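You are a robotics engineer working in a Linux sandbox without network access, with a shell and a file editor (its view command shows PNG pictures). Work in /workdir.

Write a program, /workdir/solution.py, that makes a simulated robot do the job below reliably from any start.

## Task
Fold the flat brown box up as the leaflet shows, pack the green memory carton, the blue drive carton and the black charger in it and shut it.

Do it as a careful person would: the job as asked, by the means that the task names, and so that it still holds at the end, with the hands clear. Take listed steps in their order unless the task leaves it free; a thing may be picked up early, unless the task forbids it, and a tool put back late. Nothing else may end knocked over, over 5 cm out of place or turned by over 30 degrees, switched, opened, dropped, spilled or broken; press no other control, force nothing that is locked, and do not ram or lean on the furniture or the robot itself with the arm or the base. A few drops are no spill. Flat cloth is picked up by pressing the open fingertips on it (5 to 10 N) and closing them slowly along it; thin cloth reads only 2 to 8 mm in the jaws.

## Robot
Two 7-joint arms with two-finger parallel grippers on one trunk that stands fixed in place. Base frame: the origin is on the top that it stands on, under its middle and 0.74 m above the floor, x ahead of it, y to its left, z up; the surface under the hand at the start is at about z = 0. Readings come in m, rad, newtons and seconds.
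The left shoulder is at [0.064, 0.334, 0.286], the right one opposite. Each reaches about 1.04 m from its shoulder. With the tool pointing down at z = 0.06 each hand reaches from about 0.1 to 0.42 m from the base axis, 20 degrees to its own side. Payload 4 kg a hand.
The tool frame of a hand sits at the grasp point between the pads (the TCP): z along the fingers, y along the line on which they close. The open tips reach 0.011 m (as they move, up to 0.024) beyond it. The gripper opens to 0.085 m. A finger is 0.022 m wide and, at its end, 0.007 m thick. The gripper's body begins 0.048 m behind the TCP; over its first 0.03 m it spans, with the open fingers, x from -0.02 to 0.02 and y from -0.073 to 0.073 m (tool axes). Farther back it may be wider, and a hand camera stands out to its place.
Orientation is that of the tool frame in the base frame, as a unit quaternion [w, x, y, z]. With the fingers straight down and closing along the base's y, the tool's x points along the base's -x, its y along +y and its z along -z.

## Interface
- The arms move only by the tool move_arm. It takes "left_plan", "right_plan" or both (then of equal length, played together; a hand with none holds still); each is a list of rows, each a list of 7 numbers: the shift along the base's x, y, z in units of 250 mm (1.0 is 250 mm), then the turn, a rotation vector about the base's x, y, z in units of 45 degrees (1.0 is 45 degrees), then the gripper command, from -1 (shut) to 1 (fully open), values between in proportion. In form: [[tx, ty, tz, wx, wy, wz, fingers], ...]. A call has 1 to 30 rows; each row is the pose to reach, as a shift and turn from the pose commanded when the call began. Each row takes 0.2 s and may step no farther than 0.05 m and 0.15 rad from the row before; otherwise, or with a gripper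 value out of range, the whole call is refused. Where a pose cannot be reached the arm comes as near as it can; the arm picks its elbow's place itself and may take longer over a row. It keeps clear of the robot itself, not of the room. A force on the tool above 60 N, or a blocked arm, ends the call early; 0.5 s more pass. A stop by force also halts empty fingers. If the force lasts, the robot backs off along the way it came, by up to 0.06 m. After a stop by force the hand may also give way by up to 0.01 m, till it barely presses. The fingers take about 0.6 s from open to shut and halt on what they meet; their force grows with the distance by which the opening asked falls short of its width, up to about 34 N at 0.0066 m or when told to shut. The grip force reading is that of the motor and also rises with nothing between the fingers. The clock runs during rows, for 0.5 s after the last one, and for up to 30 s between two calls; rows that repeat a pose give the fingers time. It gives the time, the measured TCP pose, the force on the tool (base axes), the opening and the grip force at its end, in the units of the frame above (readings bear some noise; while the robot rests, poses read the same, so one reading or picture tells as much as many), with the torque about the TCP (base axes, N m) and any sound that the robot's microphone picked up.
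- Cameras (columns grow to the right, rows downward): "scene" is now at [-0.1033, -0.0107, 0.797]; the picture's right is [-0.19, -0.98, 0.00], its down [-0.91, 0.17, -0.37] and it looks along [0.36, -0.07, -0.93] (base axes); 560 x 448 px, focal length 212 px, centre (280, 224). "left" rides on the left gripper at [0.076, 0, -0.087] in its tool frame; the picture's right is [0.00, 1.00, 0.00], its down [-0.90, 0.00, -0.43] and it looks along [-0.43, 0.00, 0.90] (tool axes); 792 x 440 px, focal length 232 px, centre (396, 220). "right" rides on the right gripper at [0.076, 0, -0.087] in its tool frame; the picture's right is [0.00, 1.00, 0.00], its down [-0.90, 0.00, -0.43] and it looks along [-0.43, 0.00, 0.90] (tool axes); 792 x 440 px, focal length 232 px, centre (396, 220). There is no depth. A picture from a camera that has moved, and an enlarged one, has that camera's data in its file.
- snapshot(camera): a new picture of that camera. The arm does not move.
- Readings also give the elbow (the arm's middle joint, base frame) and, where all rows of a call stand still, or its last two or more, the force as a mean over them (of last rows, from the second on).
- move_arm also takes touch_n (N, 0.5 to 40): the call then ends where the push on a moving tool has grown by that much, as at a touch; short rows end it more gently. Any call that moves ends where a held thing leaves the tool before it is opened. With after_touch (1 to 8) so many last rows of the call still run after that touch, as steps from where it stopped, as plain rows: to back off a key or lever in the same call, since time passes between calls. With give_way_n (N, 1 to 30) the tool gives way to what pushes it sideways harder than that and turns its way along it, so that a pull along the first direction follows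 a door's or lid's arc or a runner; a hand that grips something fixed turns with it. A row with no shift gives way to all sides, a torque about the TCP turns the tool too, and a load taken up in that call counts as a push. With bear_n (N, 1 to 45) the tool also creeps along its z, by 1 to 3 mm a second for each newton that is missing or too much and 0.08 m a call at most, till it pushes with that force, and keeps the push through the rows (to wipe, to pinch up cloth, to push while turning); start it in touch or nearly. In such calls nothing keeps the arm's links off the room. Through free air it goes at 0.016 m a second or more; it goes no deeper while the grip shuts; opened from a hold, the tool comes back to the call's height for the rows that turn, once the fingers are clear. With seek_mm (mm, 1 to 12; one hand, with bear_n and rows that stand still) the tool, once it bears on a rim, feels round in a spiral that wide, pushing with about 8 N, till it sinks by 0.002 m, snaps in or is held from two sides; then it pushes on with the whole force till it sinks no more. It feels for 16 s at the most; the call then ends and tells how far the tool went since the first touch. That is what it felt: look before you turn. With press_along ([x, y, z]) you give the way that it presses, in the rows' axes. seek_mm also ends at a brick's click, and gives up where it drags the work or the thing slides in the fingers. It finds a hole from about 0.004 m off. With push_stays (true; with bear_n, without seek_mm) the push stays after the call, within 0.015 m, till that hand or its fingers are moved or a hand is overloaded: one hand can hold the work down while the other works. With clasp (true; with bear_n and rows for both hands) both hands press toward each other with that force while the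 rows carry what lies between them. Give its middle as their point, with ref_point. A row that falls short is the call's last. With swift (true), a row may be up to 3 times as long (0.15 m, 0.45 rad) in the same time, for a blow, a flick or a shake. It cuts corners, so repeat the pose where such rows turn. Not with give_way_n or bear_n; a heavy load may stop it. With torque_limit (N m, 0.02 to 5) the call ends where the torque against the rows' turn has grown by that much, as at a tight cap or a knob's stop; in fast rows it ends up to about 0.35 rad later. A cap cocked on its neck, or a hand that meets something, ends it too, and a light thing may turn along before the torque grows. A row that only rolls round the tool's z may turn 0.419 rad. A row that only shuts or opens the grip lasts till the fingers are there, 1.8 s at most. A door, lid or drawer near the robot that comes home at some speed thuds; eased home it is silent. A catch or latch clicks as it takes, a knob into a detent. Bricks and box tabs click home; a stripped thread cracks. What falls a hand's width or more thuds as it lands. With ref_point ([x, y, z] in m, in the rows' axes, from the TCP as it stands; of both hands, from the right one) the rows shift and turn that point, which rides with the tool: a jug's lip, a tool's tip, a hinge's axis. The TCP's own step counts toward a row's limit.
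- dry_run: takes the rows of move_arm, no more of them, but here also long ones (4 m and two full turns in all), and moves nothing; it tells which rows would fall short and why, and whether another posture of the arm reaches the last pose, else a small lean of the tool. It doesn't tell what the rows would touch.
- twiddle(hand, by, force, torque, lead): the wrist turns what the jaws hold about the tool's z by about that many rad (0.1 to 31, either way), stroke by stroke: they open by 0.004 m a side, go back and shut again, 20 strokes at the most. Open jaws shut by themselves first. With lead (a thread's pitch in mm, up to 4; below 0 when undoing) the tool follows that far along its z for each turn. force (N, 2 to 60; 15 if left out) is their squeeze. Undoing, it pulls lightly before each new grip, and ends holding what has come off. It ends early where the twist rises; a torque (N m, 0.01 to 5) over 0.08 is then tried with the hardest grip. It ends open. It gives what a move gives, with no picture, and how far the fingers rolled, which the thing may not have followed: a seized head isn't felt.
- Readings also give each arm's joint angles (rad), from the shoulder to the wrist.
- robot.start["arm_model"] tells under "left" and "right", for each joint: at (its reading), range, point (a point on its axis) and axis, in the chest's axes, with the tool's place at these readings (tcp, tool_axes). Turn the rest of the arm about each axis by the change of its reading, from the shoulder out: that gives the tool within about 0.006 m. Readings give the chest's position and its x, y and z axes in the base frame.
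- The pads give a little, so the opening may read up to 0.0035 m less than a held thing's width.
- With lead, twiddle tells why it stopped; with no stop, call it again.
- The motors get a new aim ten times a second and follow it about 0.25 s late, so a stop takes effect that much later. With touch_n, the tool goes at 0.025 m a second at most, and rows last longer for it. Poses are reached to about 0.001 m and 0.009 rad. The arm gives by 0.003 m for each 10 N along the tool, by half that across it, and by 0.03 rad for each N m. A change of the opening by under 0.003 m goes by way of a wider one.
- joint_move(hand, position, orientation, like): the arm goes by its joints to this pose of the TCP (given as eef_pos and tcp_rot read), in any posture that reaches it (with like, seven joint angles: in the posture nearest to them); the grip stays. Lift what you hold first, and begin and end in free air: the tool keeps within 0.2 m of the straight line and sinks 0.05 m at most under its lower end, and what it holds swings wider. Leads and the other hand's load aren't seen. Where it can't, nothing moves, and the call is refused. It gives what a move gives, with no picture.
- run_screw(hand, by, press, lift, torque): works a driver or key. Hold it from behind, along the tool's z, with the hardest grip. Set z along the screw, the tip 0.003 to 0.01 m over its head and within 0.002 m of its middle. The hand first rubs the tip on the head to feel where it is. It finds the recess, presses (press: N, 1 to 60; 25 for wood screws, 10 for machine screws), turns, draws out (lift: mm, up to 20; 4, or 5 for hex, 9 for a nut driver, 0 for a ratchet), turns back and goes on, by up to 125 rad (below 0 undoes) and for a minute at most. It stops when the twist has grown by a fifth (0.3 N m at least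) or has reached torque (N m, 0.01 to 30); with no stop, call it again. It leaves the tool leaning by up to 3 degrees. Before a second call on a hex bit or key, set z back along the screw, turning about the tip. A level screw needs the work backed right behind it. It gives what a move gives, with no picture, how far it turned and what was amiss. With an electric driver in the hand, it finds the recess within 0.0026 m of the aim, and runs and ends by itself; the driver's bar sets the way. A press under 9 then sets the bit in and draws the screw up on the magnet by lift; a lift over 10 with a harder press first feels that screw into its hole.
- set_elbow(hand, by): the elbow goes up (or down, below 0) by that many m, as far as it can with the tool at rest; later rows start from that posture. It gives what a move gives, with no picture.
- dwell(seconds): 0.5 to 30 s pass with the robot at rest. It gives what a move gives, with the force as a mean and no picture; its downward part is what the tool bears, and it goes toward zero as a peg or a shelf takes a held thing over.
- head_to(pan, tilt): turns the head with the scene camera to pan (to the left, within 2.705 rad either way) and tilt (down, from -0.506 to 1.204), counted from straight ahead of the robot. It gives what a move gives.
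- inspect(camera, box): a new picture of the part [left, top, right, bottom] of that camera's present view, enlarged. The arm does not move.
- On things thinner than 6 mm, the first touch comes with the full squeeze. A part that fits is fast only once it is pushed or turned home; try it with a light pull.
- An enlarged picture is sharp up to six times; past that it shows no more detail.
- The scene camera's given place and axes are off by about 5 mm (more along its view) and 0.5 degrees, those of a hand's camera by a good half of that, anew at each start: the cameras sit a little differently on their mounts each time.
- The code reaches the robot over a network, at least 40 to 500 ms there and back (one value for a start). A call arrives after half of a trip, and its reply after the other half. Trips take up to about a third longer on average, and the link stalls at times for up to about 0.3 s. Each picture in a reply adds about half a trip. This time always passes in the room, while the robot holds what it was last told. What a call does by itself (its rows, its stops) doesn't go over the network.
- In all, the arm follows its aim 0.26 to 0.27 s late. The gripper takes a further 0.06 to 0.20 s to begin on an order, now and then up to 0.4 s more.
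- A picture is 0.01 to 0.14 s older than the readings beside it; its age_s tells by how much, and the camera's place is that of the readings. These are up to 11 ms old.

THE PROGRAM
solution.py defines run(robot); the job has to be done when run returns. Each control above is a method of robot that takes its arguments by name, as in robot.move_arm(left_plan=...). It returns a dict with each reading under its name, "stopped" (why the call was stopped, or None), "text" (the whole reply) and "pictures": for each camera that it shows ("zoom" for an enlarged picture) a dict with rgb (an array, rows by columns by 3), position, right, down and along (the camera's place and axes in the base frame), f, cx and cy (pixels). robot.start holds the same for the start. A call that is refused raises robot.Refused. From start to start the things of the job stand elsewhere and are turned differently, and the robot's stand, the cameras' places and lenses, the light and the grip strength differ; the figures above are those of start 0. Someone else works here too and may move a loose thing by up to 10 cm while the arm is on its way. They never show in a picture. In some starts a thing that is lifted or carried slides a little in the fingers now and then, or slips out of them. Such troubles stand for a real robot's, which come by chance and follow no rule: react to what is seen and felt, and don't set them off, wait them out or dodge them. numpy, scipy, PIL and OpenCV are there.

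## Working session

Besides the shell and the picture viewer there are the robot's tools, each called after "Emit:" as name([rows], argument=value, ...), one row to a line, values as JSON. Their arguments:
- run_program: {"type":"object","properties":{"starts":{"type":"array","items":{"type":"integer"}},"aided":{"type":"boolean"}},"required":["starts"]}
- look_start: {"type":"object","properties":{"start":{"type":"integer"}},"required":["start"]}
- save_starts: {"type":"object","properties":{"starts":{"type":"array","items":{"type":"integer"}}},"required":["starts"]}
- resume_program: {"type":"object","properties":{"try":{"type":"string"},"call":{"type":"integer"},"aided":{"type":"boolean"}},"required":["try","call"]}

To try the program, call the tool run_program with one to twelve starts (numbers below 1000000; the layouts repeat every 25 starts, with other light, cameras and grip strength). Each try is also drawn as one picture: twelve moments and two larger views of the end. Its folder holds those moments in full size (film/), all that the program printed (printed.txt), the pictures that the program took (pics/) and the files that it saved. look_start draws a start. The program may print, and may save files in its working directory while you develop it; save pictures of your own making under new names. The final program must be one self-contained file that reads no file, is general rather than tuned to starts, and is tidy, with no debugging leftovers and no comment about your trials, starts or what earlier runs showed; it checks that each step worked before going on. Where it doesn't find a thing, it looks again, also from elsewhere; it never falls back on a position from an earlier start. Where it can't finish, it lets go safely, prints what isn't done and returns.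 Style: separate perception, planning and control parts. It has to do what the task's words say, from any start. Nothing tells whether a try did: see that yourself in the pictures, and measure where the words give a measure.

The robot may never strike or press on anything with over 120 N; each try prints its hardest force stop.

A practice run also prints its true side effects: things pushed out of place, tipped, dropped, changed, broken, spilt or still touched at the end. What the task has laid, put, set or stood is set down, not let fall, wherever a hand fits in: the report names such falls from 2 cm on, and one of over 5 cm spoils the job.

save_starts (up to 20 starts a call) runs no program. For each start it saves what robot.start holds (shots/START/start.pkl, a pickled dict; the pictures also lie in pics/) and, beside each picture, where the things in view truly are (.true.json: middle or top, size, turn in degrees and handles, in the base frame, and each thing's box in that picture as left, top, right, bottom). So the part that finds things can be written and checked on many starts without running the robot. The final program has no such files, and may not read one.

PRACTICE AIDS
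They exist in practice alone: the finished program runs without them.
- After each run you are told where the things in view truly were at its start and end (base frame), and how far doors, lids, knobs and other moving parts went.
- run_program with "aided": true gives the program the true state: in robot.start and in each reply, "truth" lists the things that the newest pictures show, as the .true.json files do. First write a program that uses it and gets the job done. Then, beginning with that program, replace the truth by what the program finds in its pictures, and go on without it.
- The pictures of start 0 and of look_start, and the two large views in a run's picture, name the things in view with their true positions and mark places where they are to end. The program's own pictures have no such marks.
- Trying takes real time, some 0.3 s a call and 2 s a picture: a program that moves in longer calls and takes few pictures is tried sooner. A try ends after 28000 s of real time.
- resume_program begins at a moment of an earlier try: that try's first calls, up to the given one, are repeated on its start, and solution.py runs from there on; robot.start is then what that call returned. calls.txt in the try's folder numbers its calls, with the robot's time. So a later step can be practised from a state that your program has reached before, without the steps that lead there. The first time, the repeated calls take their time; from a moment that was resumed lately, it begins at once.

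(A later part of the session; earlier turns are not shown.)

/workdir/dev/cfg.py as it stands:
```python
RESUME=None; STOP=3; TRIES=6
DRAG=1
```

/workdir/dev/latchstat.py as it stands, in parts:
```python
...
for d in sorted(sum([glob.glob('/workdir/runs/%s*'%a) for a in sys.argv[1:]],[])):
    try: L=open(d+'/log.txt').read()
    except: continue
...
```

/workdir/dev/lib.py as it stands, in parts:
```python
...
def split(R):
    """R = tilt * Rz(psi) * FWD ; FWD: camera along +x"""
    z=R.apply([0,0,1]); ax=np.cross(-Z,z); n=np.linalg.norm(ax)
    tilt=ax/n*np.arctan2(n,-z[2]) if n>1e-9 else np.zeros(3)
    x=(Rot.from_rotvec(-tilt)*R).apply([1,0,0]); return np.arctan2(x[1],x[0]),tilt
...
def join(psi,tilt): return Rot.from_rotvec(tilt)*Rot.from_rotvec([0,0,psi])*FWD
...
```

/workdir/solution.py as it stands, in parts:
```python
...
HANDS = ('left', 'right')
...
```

```bash
cd /workdir; ls -d runs/*/log.txt | sed 's/runs\///; s/\/log.txt//; s/_start/:/' | tr '\n' ' '; echo; f=$(ls runs/069*/log.txt | head -1); sed -n 100,106p $f | cut -c1-420; cat dev/hook_job.py | head -90; sed -n 1,30p src/3_planning.py; sed -n 38,82p src/3_planning.py; sed -n 103,146p src/3_planning.py
```

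```text
057:7 058:0 058:3 058:7 060:1 060:20 060:3 060:7 061:20 062:102 062:104 062:105 062:106 062:108 062:109 062:20 062:3 063:102 063:110 063:111 063:112 063:113 063:114 063:115 063:116 063:117 063:118 064:102 064:112 064:114 064:116 064:117 064:119 064:121 064:122 064:123 064:124 065:101 065:105 065:114 065:116 065:117 065:121 065:123 065:124 066:100 066:103 066:105 066:107 066:116 066:120 066:121 066:124 066:133 066:143 067:125 067:126 067:130 067:132 067:136 067:139 067:141 067:145 067:149 067:153 067:158 067:168 069:100 069:103 069:117 069:121 069:124 069:132 069:133 069:141 069:153 069:209 072:104 072:123 072:312 073:107 073:112 073:113 073:121 073:122 073:123 
129 move slide_box:1863 r[237,-105,48] F[0,0,0] g2.8   | [0.239, -0.004] 90.0 
130 move slide_box:1864 r[237,-105,47] F[0,0,1] g39.9   | [0.239, -0.004] 90.0 ls=81
131 move slide_box:1865 r[238,-106,108] F[0,0,0] g39.9   | [0.239, -0.004] 90.0 
132 move look:1594 r[361,-268,209] F[0,0,1] g0.1   | [0.239, -0.004] 90.0 
  #135 look (239,4,90.1) err 0.1,0.3,0.1 rs 81/81
136 move hold:1894 r[238,-64,40] F[1,1,0] g0.1   | [0.239, -0.004] 90.0 
137 move hold:1894 r[238,-64,27] F[0,1,1] g0.1 stopped in row 7 (right hand): the force on the tool changed by as muc  | [0.239, -0.004] 90.0 

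RESUME=None
STOP=None
ABS=False
DROP=0
ABORT=0
DRAG=0
exec(open('/workdir/dev/cfg.py').read())
def truth_box(spy,mir):
    T=spy.T; t=T.get('flat brown box')
    if not t: return None,{}
    pl=Place(t['centre'][0],-t['centre'][1] if mir else t['centre'][1],180-t['yaw'] if mir else t['yaw'])
    sw=lambda n: n.replace('left','#').replace('right','left').replace('#','right') if mir else n
    return pl,{sw(n):v['now'] for n,v in T.items() if 'now' in v and sw(n) in PANELS},t.get('tilt',0)
def ab(n): return ''.join(w[0] for w in n.split())
def report(j,spy,free=()):
    mir=isinstance(j.arms.robot,Mirror); r=truth_box(spy,mir); b=j.box
    o='  #%d look (%.0f,%.0f,%.1f)'%(spy.n,b.place.x*1000,b.place.y*1000,b.place.yaw)
    if r[0]:
        if not b.tipped: o+=' err %.1f,%.1f,%.1f'%(1000*(b.place.x-r[0].x),1000*(b.place.y-r[0].y),wrap(b.place.yaw-r[0].yaw))
        o+=''.join(' %s %.0f/%.0f'%(ab(n),b.angle(n),r[1].get(n,np.nan)) for n in PANELS if n in free or abs(b.angle(n)-r[1].get(n,b.angle(n)))>9)
        if r[2]: o+=' tilt %s'%r[2]
    else: o+=''.join(' %s %.0f'%(ab(n),b.angle(n)) for n in free)
    open('looks.txt','a').write(o+'\n'); open('log.txt','a').write(o+'\n')
def dump_state(j):
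    b=j.box; c=j.cameras
    d={k:v for k,v in vars(j).items() if k not in('arms','box','cameras','views','lies','looked_after','parked','packed','fallen','failed_grasps')}
    return dict(mir=isinstance(j.arms.robot,Mirror),sounds=j.arms.sounds,gaps={h:j.arms.aim[h].gap for h in HANDS},rest=d,
      box=b and (b.place.x,b.place.y,b.place.yaw,b.angles,b.tipped),cam=c and (c.bench,c.errors),
      places={i.name:(p.x,p.y,p.yaw) for i,p in j.lies.items()})
def load_state(j,spy,s):
    if s['mir']: j.arms=Arms(Mirror(spy,spy.start))
    j.arms.sounds=s['sounds']; vars(j).update(s['rest'])
    for h in HANDS: j.arms.aim[h]=j.arms.aim[h].opened(s['gaps'][h])
    if s['box']: j.box=Box(Place(*s['box'][:3]),*s['box'][3:])
    if s['cam']: j.cameras=Cameras.__new__(Cameras); j.cameras.bench,j.cameras.errors=s['cam']
    j.lies={i:Lie(*s['places'][i.name]) for i in ITEMS if i.name in s['places']}
def run(robot):
    import traceback
    spy=Spy(robot); j=Job(spy); first=0
    if RESUME:
        s=pickle.load(open('/workdir/runs/%s/state/%02d.pkl'%RESUME,'rb')); load_state(j,spy,s); first=RESUME[1]; spy.n=s['n']; spy.T=s['T']
    look=Job.look
    def spy_look(self,*free,**kw):
        r=look(self,*free,**kw); report(self,spy,free); spy.tag(dump_state(self),free); return r
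    Job.look=spy_look
    rest=Arms.go_to_rest
    def abs_rest(self,height):
        away=[h for h in HANDS if np.linalg.norm(self.aim[h].pos-rest_pose(h).pos)>0.005]; rest(self,height)
        for h in away:
            pose=rest_pose(h); x,y,z,w=pose.rot.as_quat().tolist()
            self.call('joint_move',hand=h,position=pose.pos.tolist(),orientation=[w,x,y,z],like=list(map(float,self.reading[h+'_joint angles']))); self.take_bearings(h)
    if ABS: Arms.go_to_rest=abs_rest
    sd=Job.set_down; dropped=set(); rng=np.random.default_rng(int(1e6*abs(spy.start['left_eef_pos'][1]))+int(1e6*abs(spy.start['right_eef_pos'][0])))
    def drop(self,hand,pose,height):
        if DROP and spy.step[:4]=='pack' and spy.step not in dropped and rng.random()<DROP:
            dropped.add(spy.step); a=self.arms; h=pose.opened(0.0); top=a.aim[hand].at_least(pose.pos[2]+height)
            path=travel_path(hand,a.aim[hand],a.reading[hand+'_joint angles'][6],[top,h.raised(height)])
            near=[k for k,q in enumerate(path) if np.linalg.norm(q.pos[:2]-pose.pos[:2])<(0.27 if height>0.1 else 0.12)]
            k=rng.choice(near); a.play({hand:path[:k+1]}); at=np.round(self.box.place.to_own(a.aim[hand].pos)); a.grip(hand,pose.gap+0.012); a.wait(1.5); self.overview()
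            t=spy.T[spy.step[9:]]; c=np.array(t['centre'])*(1,-1 if isinstance(a.robot,Mirror) else 1,1)
            print('DROP',spy.step[9:14],at,'->',np.round(self.box.place.to_own(c)),t['yaw'],t.get('tilt'),'#%d'%spy.n)
            raise Trouble('forced')
        return sd(self,hand,pose,height)
    Job.set_down=drop
    mv=Arms.move; todo=[rng.random()<ABORT]
    def abort_move(self,hand,*t,**kw):
        r=mv(self,hand,*t,**kw)
        if todo[0] and spy.step[:4]=='roll' and t[-1].gap==0.014:
            todo[0]=False; self.wait(6); raise Trouble('forced abort')
        return r
    Arms.move=abort_move
    os.makedirs('state',exist_ok=True); t0=time.time()
    steps=j.steps()
    for k,(title,step,args) in enumerate(steps):
        if k<first: continue
        j.arms.wait(0.5)
        pickle.dump({**dump_state(j),'n':spy.n,'T':spy.T},open('state/%02d.pkl'%k,'wb'))
        spy.step=title; 
        for f in('looks.txt','log.txt'): open(f,'a').write('[%d] #%d t%.0f r%.0f %s\n'%(k,spy.n,spy.last['time_s'],time.time()-t0,title))
        if STOP is not None and k>=STOP: return
        try:
            if not j.attempt(title,step,args,*([TRIES] if TRIES else [])): print('FAILED at',k); return
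        except BaseException: print(traceback.format_exc()[-900:]); return
        if k==1: report(j,spy)
        if k==1 and DRAG:
            for it,was,to in ((DRIVE,(-0.006,-0.224),(-0.026,-0.308)),(DRIVE,(0.106,-0.227),(0.065,-0.268)),(DRIVE,(0.007,-0.196),(-0.056,-0.18)),(CHARGER,(0.145,0.209),(0.063,0.259)),(DRIVE,(0.186,-0.314),(0.122,-0.33)),(DRIVE,(0.061,-0.209),(0.0,-0.278))):
                if np.hypot(*(np.array(spy.T[it.name]['centre'][:2])-was))>0.004: continue
                [j.locate(i) for i in ITEMS]; keep=ways_out; globals()['ways_out']=lambda *a:[(0,np.append(np.subtract(to,was),0))]
                try:


# ======================================================================================================
# Planning: hand poses for each move, chosen for reach and clearance
# ======================================================================================================

SIDES_STATION = Place(0.237, 0.0, 90)
TURNING_STATION = Place(0.15, 0.0, -90)
FRONT_STATION = Place(0.237, -0.04, 0)
LID_STATION = Place(0.25, -0.12, 0)
WORK_STRIP, WORK_DEPTH = (-0.345, 0.275), (-0.075, 0.435)
PACKING_DEPTH, ABOVE_ITEMS = 11, 33
BENCH_PLAY, TRAY_PLAY, RELEASE_PLAY = 22, 12, 9
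BOUNDS_MIDDLE, BOUNDS_HALF_SIZE = (0.22, 0.0, 0.25), (0.40, 0.80, 0.30)

SHOULDERS = {hand: np.array([0.06, SIDE[hand] * 0.33, 0.286]) for hand in HANDS}
LEAST_WRIST_DISTANCE = 0.245
MOST_ROLL = 166
TRUNK_BALLS = np.array([(0, 0, z, 0.052) for z in (0.0, 0.04)]
                       + [(x, 0, z, 0.032) for x in (0.02, 0.048) for z in (0.05, 0.08)]
                       + [(0, 0, z, 0.035) for z in np.arange(0.1, 0.5, 0.04)])
COLUMN_BALLS = np.array([(0.06, y, z, 0.05) for y in (-0.333, 0.333) for z in np.arange(0, 0.33, 0.04)])
ROBOT_BALLS = np.concatenate([TRUNK_BALLS, COLUMN_BALLS])
COLUMN_MARGIN = 0.008
FINGER_BALLS, FINGER_BALL_SLACK = 6, 0.018
LEAST_ROOM, ENOUGH_ROOM = -0.004, 0.022
REST_JOINTS = [0.2, 0.15, 0.0, 2.05, 0.0, 0.92, -0.2]


def rest_pose(hand):

def viewpoints(hand):
    """Poses from which the hand's camera sees the middle of the bench, the trunk's side and the outer part."""
    side = SIDE[hand]
    return [Pose(np.array([x, side * y, z]), attitude(heading(side * camera)))
            for x, y, z, camera in ((0.26, 0.04, 0.21, -90), (0.20, 0.12, 0.18, 60), (0.33, 0.34, 0.20, 60))]


def hand_balls(poses):
    """The hand, its camera and the wrist as balls (x, y, z, radius) at each of the poses."""
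    placed = []
    for pose in poses:
        half = 500 * pose.gap
        pairs = ((half + 3, 13, 12), (half + 4, -4, 13), (0.8 * half + 16, -27, 22), (40 + half / 6, -56, 26))
        balls = [(0, sign * y, z, radius) for y, z, radius in pairs for sign in (1, -1)]
        balls += [(0, 0, -75, 40), (0, 0, -110, 42), (-32, 0, -103, 29), (55, 0, -102, 26), (80, 0, -102, 25),
                  (52, 18, -152, 34), (52, -18, -152, 34)] + [(0, 0, -z, 47) for z in (160, 205, 250, 295, 335)]
        balls = np.array(balls) / 1000
        balls[:, :3] = pose.rot.apply(balls[:, :3]) + pose.pos
        placed.append(balls)
    return np.concatenate(placed)


def card_balls(box, in_tray):
    """The edges of the card that stand up from the bench, as balls.

    A hand that works in the tray passes closer to the side walls than balls can tell, so these are then left out.
    """
    points = box.outline_points()
    x, _, z = box.place.to_own(points).T
    points = points[(z > 12) & ~(in_tray & (np.abs(x) > 90) & (z < RIM_HEIGHT + 6))]
    return np.column_stack([points, np.zeros(len(points))])


def wall_balls(right_end, left_end, far_end):
    """Huge balls for the walls at which the bench may end, and for the leaflet, which leans away from the work.

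    It stands beyond the work if the bench runs on there, and else behind the trunk.
    """
    stand = WORK_DEPTH[bool(far_end > WORK_DEPTH[1] + 0.05)]
    sides = [(0.25, end + np.sign(end) * 50, 0.2, 50) for end in (right_end, left_end)]
    return np.array(sides + [(stand + np.sign(stand) * 50 * cos(20), 0, -50 * sin(20), 50)])


def elbow_swing(hand, pose, elbow):
def outward(hand, pose):
    """The camera's azimuth at which the last joint is in the middle of its range."""
    return azimuth(pose.wrist - SHOULDERS[hand])


def leeway(hand, poses, obstacles=()):
    """The least room, in metres, that the arm has to its limits, the robot and the obstacles at these poses."""
    reach = min(np.linalg.norm(pose.wrist - SHOULDERS[hand]) for pose in poses) - LEAST_WRIST_DISTANCE
    rolls = [wrap(split_attitude(pose.rot)[0] - outward(hand, pose)) for pose in poses]
    roll = (MOST_ROLL - np.abs(np.degrees(np.unwrap(np.radians(rolls)))).max()) / 1000
    balls = hand_balls(poses)
    body = balls.reshape(len(poses), -1, 4)[:, FINGER_BALLS:]
    return min(reach, roll, (body[..., 2] - body[..., 3]).min(), clearance(balls, ROBOT_BALLS),
               clearance(balls, obstacles))


def best_choice(options, what, enough=ENOUGH_ROOM):
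    """Of (leeway, cost, choice) options, the cheapest choice that has enough room, or else the roomiest."""
    options = [option for option in options if option[0] > LEAST_ROOM]
    if not options:
        raise Trouble(f'no way to reach {what}')
    return max(options, key=lambda option: min(option[0], enough) - option[1])[2]


def within_bounds(poses):
    """The poses, provided that they all lie over the bench."""
    if not all(np.all(np.abs(pose.pos - BOUNDS_MIDDLE) < BOUNDS_HALF_SIZE) for pose in poses):
        raise Trouble('a move would leave the work space')
    return poses


def straight_path(start, targets, step, swing):
    """Poses along straight lines through the targets, at most a step and a swing apart."""
    path = []
    for target in within_bounds(targets):
        change = (target.rot * start.rot.inv()).as_rotvec()
        shift = target.pos - start.pos
        count = int(max(np.linalg.norm(shift) / step, np.degrees(np.linalg.norm(change)) / swing)) + 1
        path += [Pose(start.pos + shift * share, Rotation.from_rotvec(change * share) * start.rot, target.gap)
                 for share in np.linspace(0, 1, count + 1)[1:]]
        start = target
    return path
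```

```bash
cd /workdir; sed -n 96,141p runs/077_start420/calls.txt | awk '{printf "%s:%s:%s ", $1,$2,substr($4,1,4)}'; python3 - <<'E'
import cv2,glob,numpy as np
d='runs/077_start420/'
z=sorted(glob.glob(d+'pics/*_zoom.png'))[-9:]
print(z)
f=sorted(glob.glob(d+'film/*'))[-3:]
T=[]
for p in z+f:
    im=cv2.resize(cv2.imread(p),(400,300)); cv2.putText(im,p.split('/')[-1],(3,15),0,0.5,(0,255,255),1); T.append(im)
cv2.imwrite('/tmp/v.png',np.vstack([np.hstack(T[i:i+4]) for i in range(0,12,4)]))
E
cat dev/spy.py 2>/dev/null | head -60; cat r.sh build.sh
```

```text
96:188.3:snap 97:191.5:move 98:193.4:move 99:194.3:move 100:194.4:insp 101:194.6:snap 102:198.6:move 103:199.6:move 104:201.3:move 105:202.5:dwel 106:209.2:move 107:219.8:dwel 108:222.2:move 109:223.3:move 110:224.8:move 111:228.4:move 112:228.5:insp 113:228.7:snap 114:228.9:snap 115:232.2:move 116:234.1:move 117:235.0:move 118:235.1:insp 119:235.3:snap 120:239.5:move 121:244.1:move 122:249.8:dwel 123:252.4:move 124:253.4:move 125:254.5:move 126:258.3:move 127:258.4:insp 128:258.6:snap 129:258.8:snap 130:263.1:move 131:265.2:move 132:266.1:move 133:266.2:insp 134:266.4:snap 135:270.4:move 136:275.0:move 137:280.6:dwel 138:283.3:move 139:284.3:move 140:285.4:move 141:288.8:move ['runs/077_start420/pics/124_zoom.png', 'runs/077_start420/pics/138_zoom.png', 'runs/077_start420/pics/145_zoom.png', 'runs/077_start420/pics/155_zoom.png', 'runs/077_start420/pics/162_zoom.png', 'runs/077_start420/pics/172_zoom.png', 'runs/077_start420/pics/179_zoom.png', 'runs/077_start420/pics/191_zoom.png', 'runs/077_start420/pics/198_zoom.png']
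#!/bin/bash
# ./r.sh RUN STEP [STOP] [TRIES] : build for a resume; prints the call number.   ./r.sh - 0 STOP TRIES : from the start
cd /workdir
if [ "$1" = "-" ]; then echo "RESUME=None; STOP=${3:-None}; TRIES=${4:-1}" > dev/cfg.py
else R=$(basename $(ls -d runs/$1*|head -1)); echo "RESUME=('$R',$2); STOP=${3:-None}; TRIES=${4:-1}" > dev/cfg.py
python3 -c "import pickle;print('$R call',pickle.load(open('runs/$R/state/%02d.pkl'%$2,'rb'))['n'])"; fi
./build.sh dev/hook_job.py
#!/bin/bash
# ./build.sh [hook file]
cd /workdir; cat src/1_geometry.py src/2_perception.py src/3_planning.py src/4_control.py src/5_job.py > main.py
cp main.py solution.py; [ -n "$1" ] && cat dev/hook_base.py "$@" >> solution.py; python3 -c "import ast;ast.parse(open('solution.py').read())"
```

View /tmp/v.png

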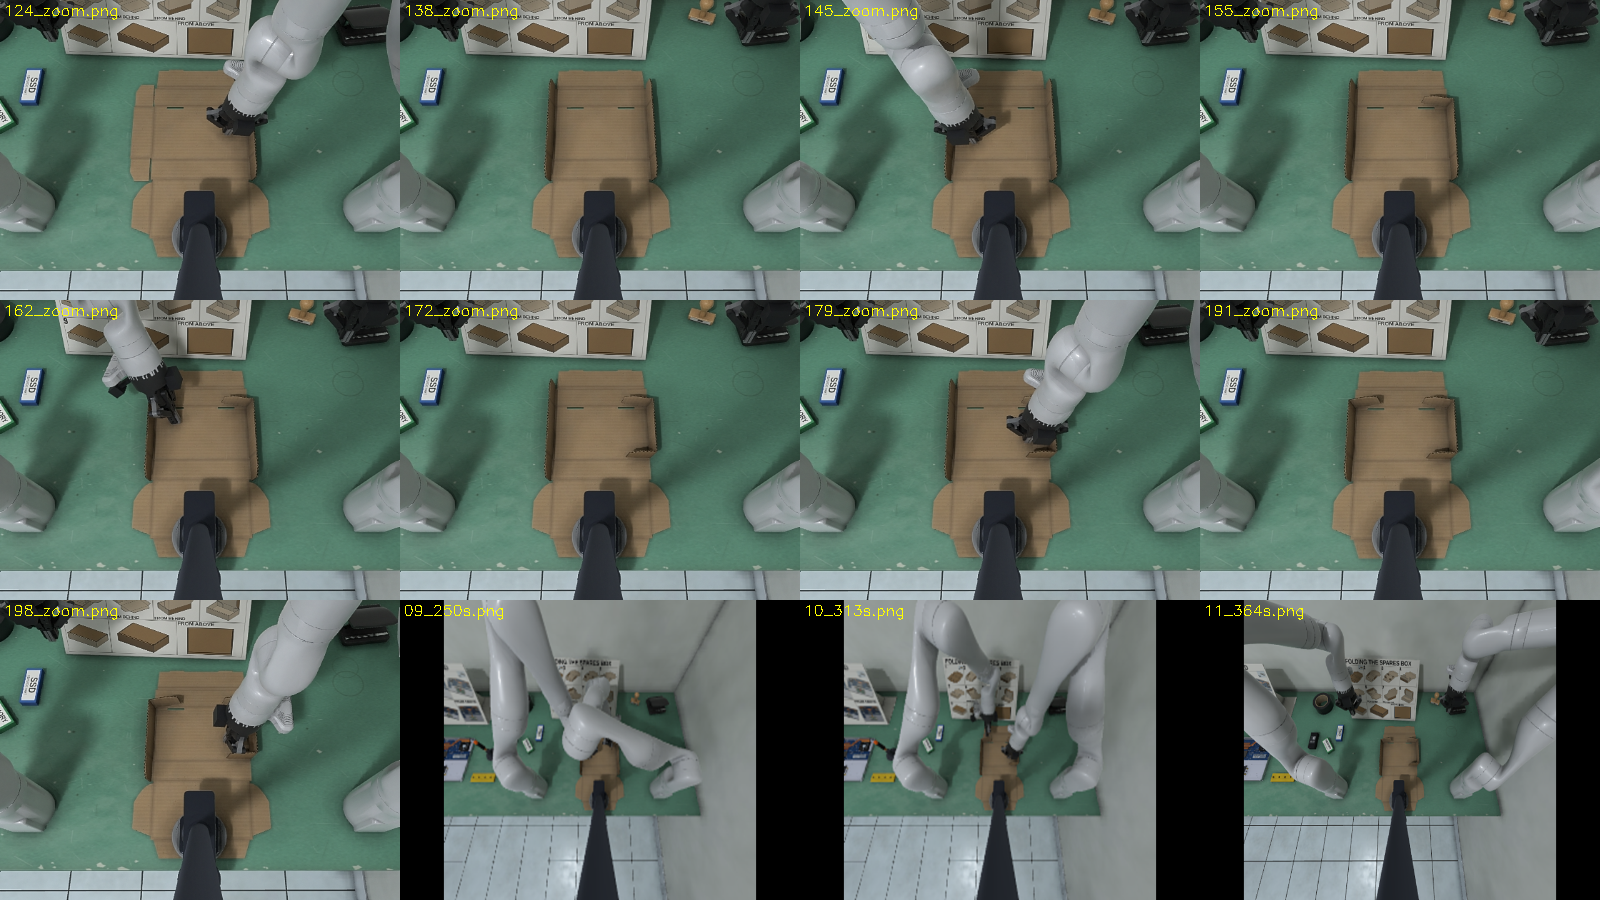

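```bash
cd /workdir; python3 - <<'E'
import glob,collections
names=['start','side1','side2','ear1','ear2','ear3','ear4','curl','raise','bend','seat','back','wing1','wing2','flap','shut','x','x','x','x','x']
C=collections.Counter(); slow=collections.Counter()
for d in sorted(glob.glob('runs/07[0167]*')):
    L=[l.split() for l in open(d+'/calls.txt')]; prev=0; k=0; o=[]; seq=[]
    dt=[]
    for l in L: t=float(l[1]); dt.append(t-prev); prev=t
    base=min(x for x,l in zip(dt,L) if l[3]=='dwell')-0.6
    last='start'; n5=0;n6=0;n10=0
    for i,(x,l) in enumerate(zip(dt,L)):
        if l[3]=='dwell':
            s=round(x-base)
            if s==10: n10+=1; last='side'
            elif s==5: n5+=1; last='ear%d'%n5
            elif s==6: n6+=1; last='six%d'%n6
            elif s==8: last='eight' if n6<3 else 'shut'
            elif s in(2,4): last='two'
            if s==5 and max(dt[i+2],dt[i+3])-base>0.9: slow[last]+=1; o.append('slow-'+last)
        if l[3]=='joint_move': C[last]+=1; o.append(last)
    print(d[-3:],' '.join(o),end=' | ')
print(); print(C,slow)
E
cat dev/hook_base.py
```

```text
225 six1 six4 six4 | 226 six5 shut | 228 six4 | 230 start six4 | 232 start start six4 shut | 233 slow-ear3 six1 six4 | 236 six4 | 239 six4 six4 | 241 six4 six4 | 243 six4 six4 | 245 slow-ear3 six1 six4 | 246 six4 shut | 302 six1 six4 | 304 side six4 | 306 six1 six4 | 309 six4 shut | 310 six4 | 

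# ---------------- dev hooks
import pickle, os, time, sys
np.set_printoptions(precision=3,suppress=True,linewidth=200)
class Watchdog(BaseException): pass
class Spy:
    def __init__(s,robot):
        s._r=robot; s.t0=time.time(); s.start=robot.start; s.Refused=robot.Refused; s.n=0; s.T={}; s.k=0; s.old={}; s.step=''
        s.note(robot.start)
    def note(s,r):
        if 'left_eef_pos' in r: s.last=r
        for t in r.get('truth',[]) or []: s.T[t['name'].replace('flat brown box ','')]=t
    def __getattr__(s,name):
        def f(**kw):
            s.n+=1
            if s.n>1800 or s.last['time_s']>2100 or time.time()-s.t0>2700: raise Watchdog()
            r=getattr(s._r,name)(**kw); s.note(r)
            if 'left_eef_pos' in r:
                fr=sys._getframe(1); names=[]
                while fr:
                    if isinstance(fr.f_locals.get('self'),Job): names.append('%s:%d'%(fr.f_code.co_name,fr.f_lineno))
                    fr=fr.f_back
                hs=[h for h in HANDS if h+'_plan' in kw] or HANDS; t=s.T.get('flat brown box',{})
                open('log.txt','a').write('%d %s %s '%(s.n,name[:4],names[0] if names else '')+' '.join('%s%s F%s g%.1f'%(h[0],np.round(1000*np.array(r[h+'_eef_pos'])).astype(int).tolist(),np.round(r[h+'_ft_force']).astype(int).tolist(),1000*r[h+'_finger_gap']) for h in hs).replace(', ',',')+' %s %s'%((r['stopped'] or '')[:70],r.get('heard') or '')+' | %s %s '%(t.get('centre','')[:2],t.get('yaw'))+' '.join('%s=%.0f'%(''.join(w[0] for w in n.split()),v['now']) for n,v in s.T.items() if 'now' in v and n in PANELS and abs(v['now']-s.old.get(n,0))>1.5 and not(s.step[:4]=='roll' and n in FRONT))+s.tab(r,hs)+'\n')
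                s.old.update({n:v['now'] for n,v in s.T.items() if 'now' in v and abs(v['now']-s.old.get(n,0))>1.5})
            if name in('snapshot','inspect'):
                p=list(r['pictures'].values())[0]; q={k:v for k,v in p.items() if k!='rgb'}
                q['png']=cv2.imencode('.png',p['rgb'])[1]; q['camera']=kw['camera']; q['truth']=dict(s.T); q['step']=s.step; q['call']=s.n
                q['hands']={h:(s.last[h+'_eef_pos'],s.last[h+'_tcp_rot'],s.last[h+'_finger_gap']) for h in HANDS}
                os.makedirs('v',exist_ok=True); pickle.dump(q,open('v/%04d.pkl'%s.n,'wb'))
            return r
        return f
    def tab(s,r,hs):
        if s.step[:4]!='roll' or 'wall top' not in s.T: return ''
        fw,wt,iw=[s.T[k]['now'] for k in FRONT]
        return ' <%.1f %.1f %.1f tab %.1f,%.1f> ff%.0f'%(fw,wt,iw,-66.4-45.3*cos(fw)-7.1*cos(fw+wt)-46.2*cos(fw+wt+iw),1.5+45.3*sin(fw)+7.1*sin(fw+wt)+46.2*sin(fw+wt+iw),max(r[h+'_finger_force'] for h in hs))
    def tag(s,state,free):
        pickle.dump((state,free,dict(s.T)),open('v/%04d.look'%s.n,'wb'))
  File "<stdin>", line 8, in <module>
ValueError: min() iterable argument is empty
```

```bash
cd /workdir; python3 - <<'E'
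import re
s=open('dev/hook_base.py').read()
if 'joints.pkl' not in s:
    s=s.replace("                hs=[h for h in HANDS if h+'_plan' in kw] or HANDS;","                pickle.dump((s.n,name,s.step,names[:1],r['time_s'],r['stopped'],[h for h in HANDS if h+'_plan' in kw or kw.get('hand')==h],{h:{k:r[h+'_'+k] for k in ('eef_pos','tcp_rot','joint angles','elbow','ft_force')} for h in HANDS}),open('joints.pkl','ab'))\n                hs=[h for h in HANDS if h+'_plan' in kw] or HANDS;")
    open('dev/hook_base.py','w').write(s)
E
./r.sh - 0 None 6; grep -c joints.pkl solution.py
```

```text
1
```

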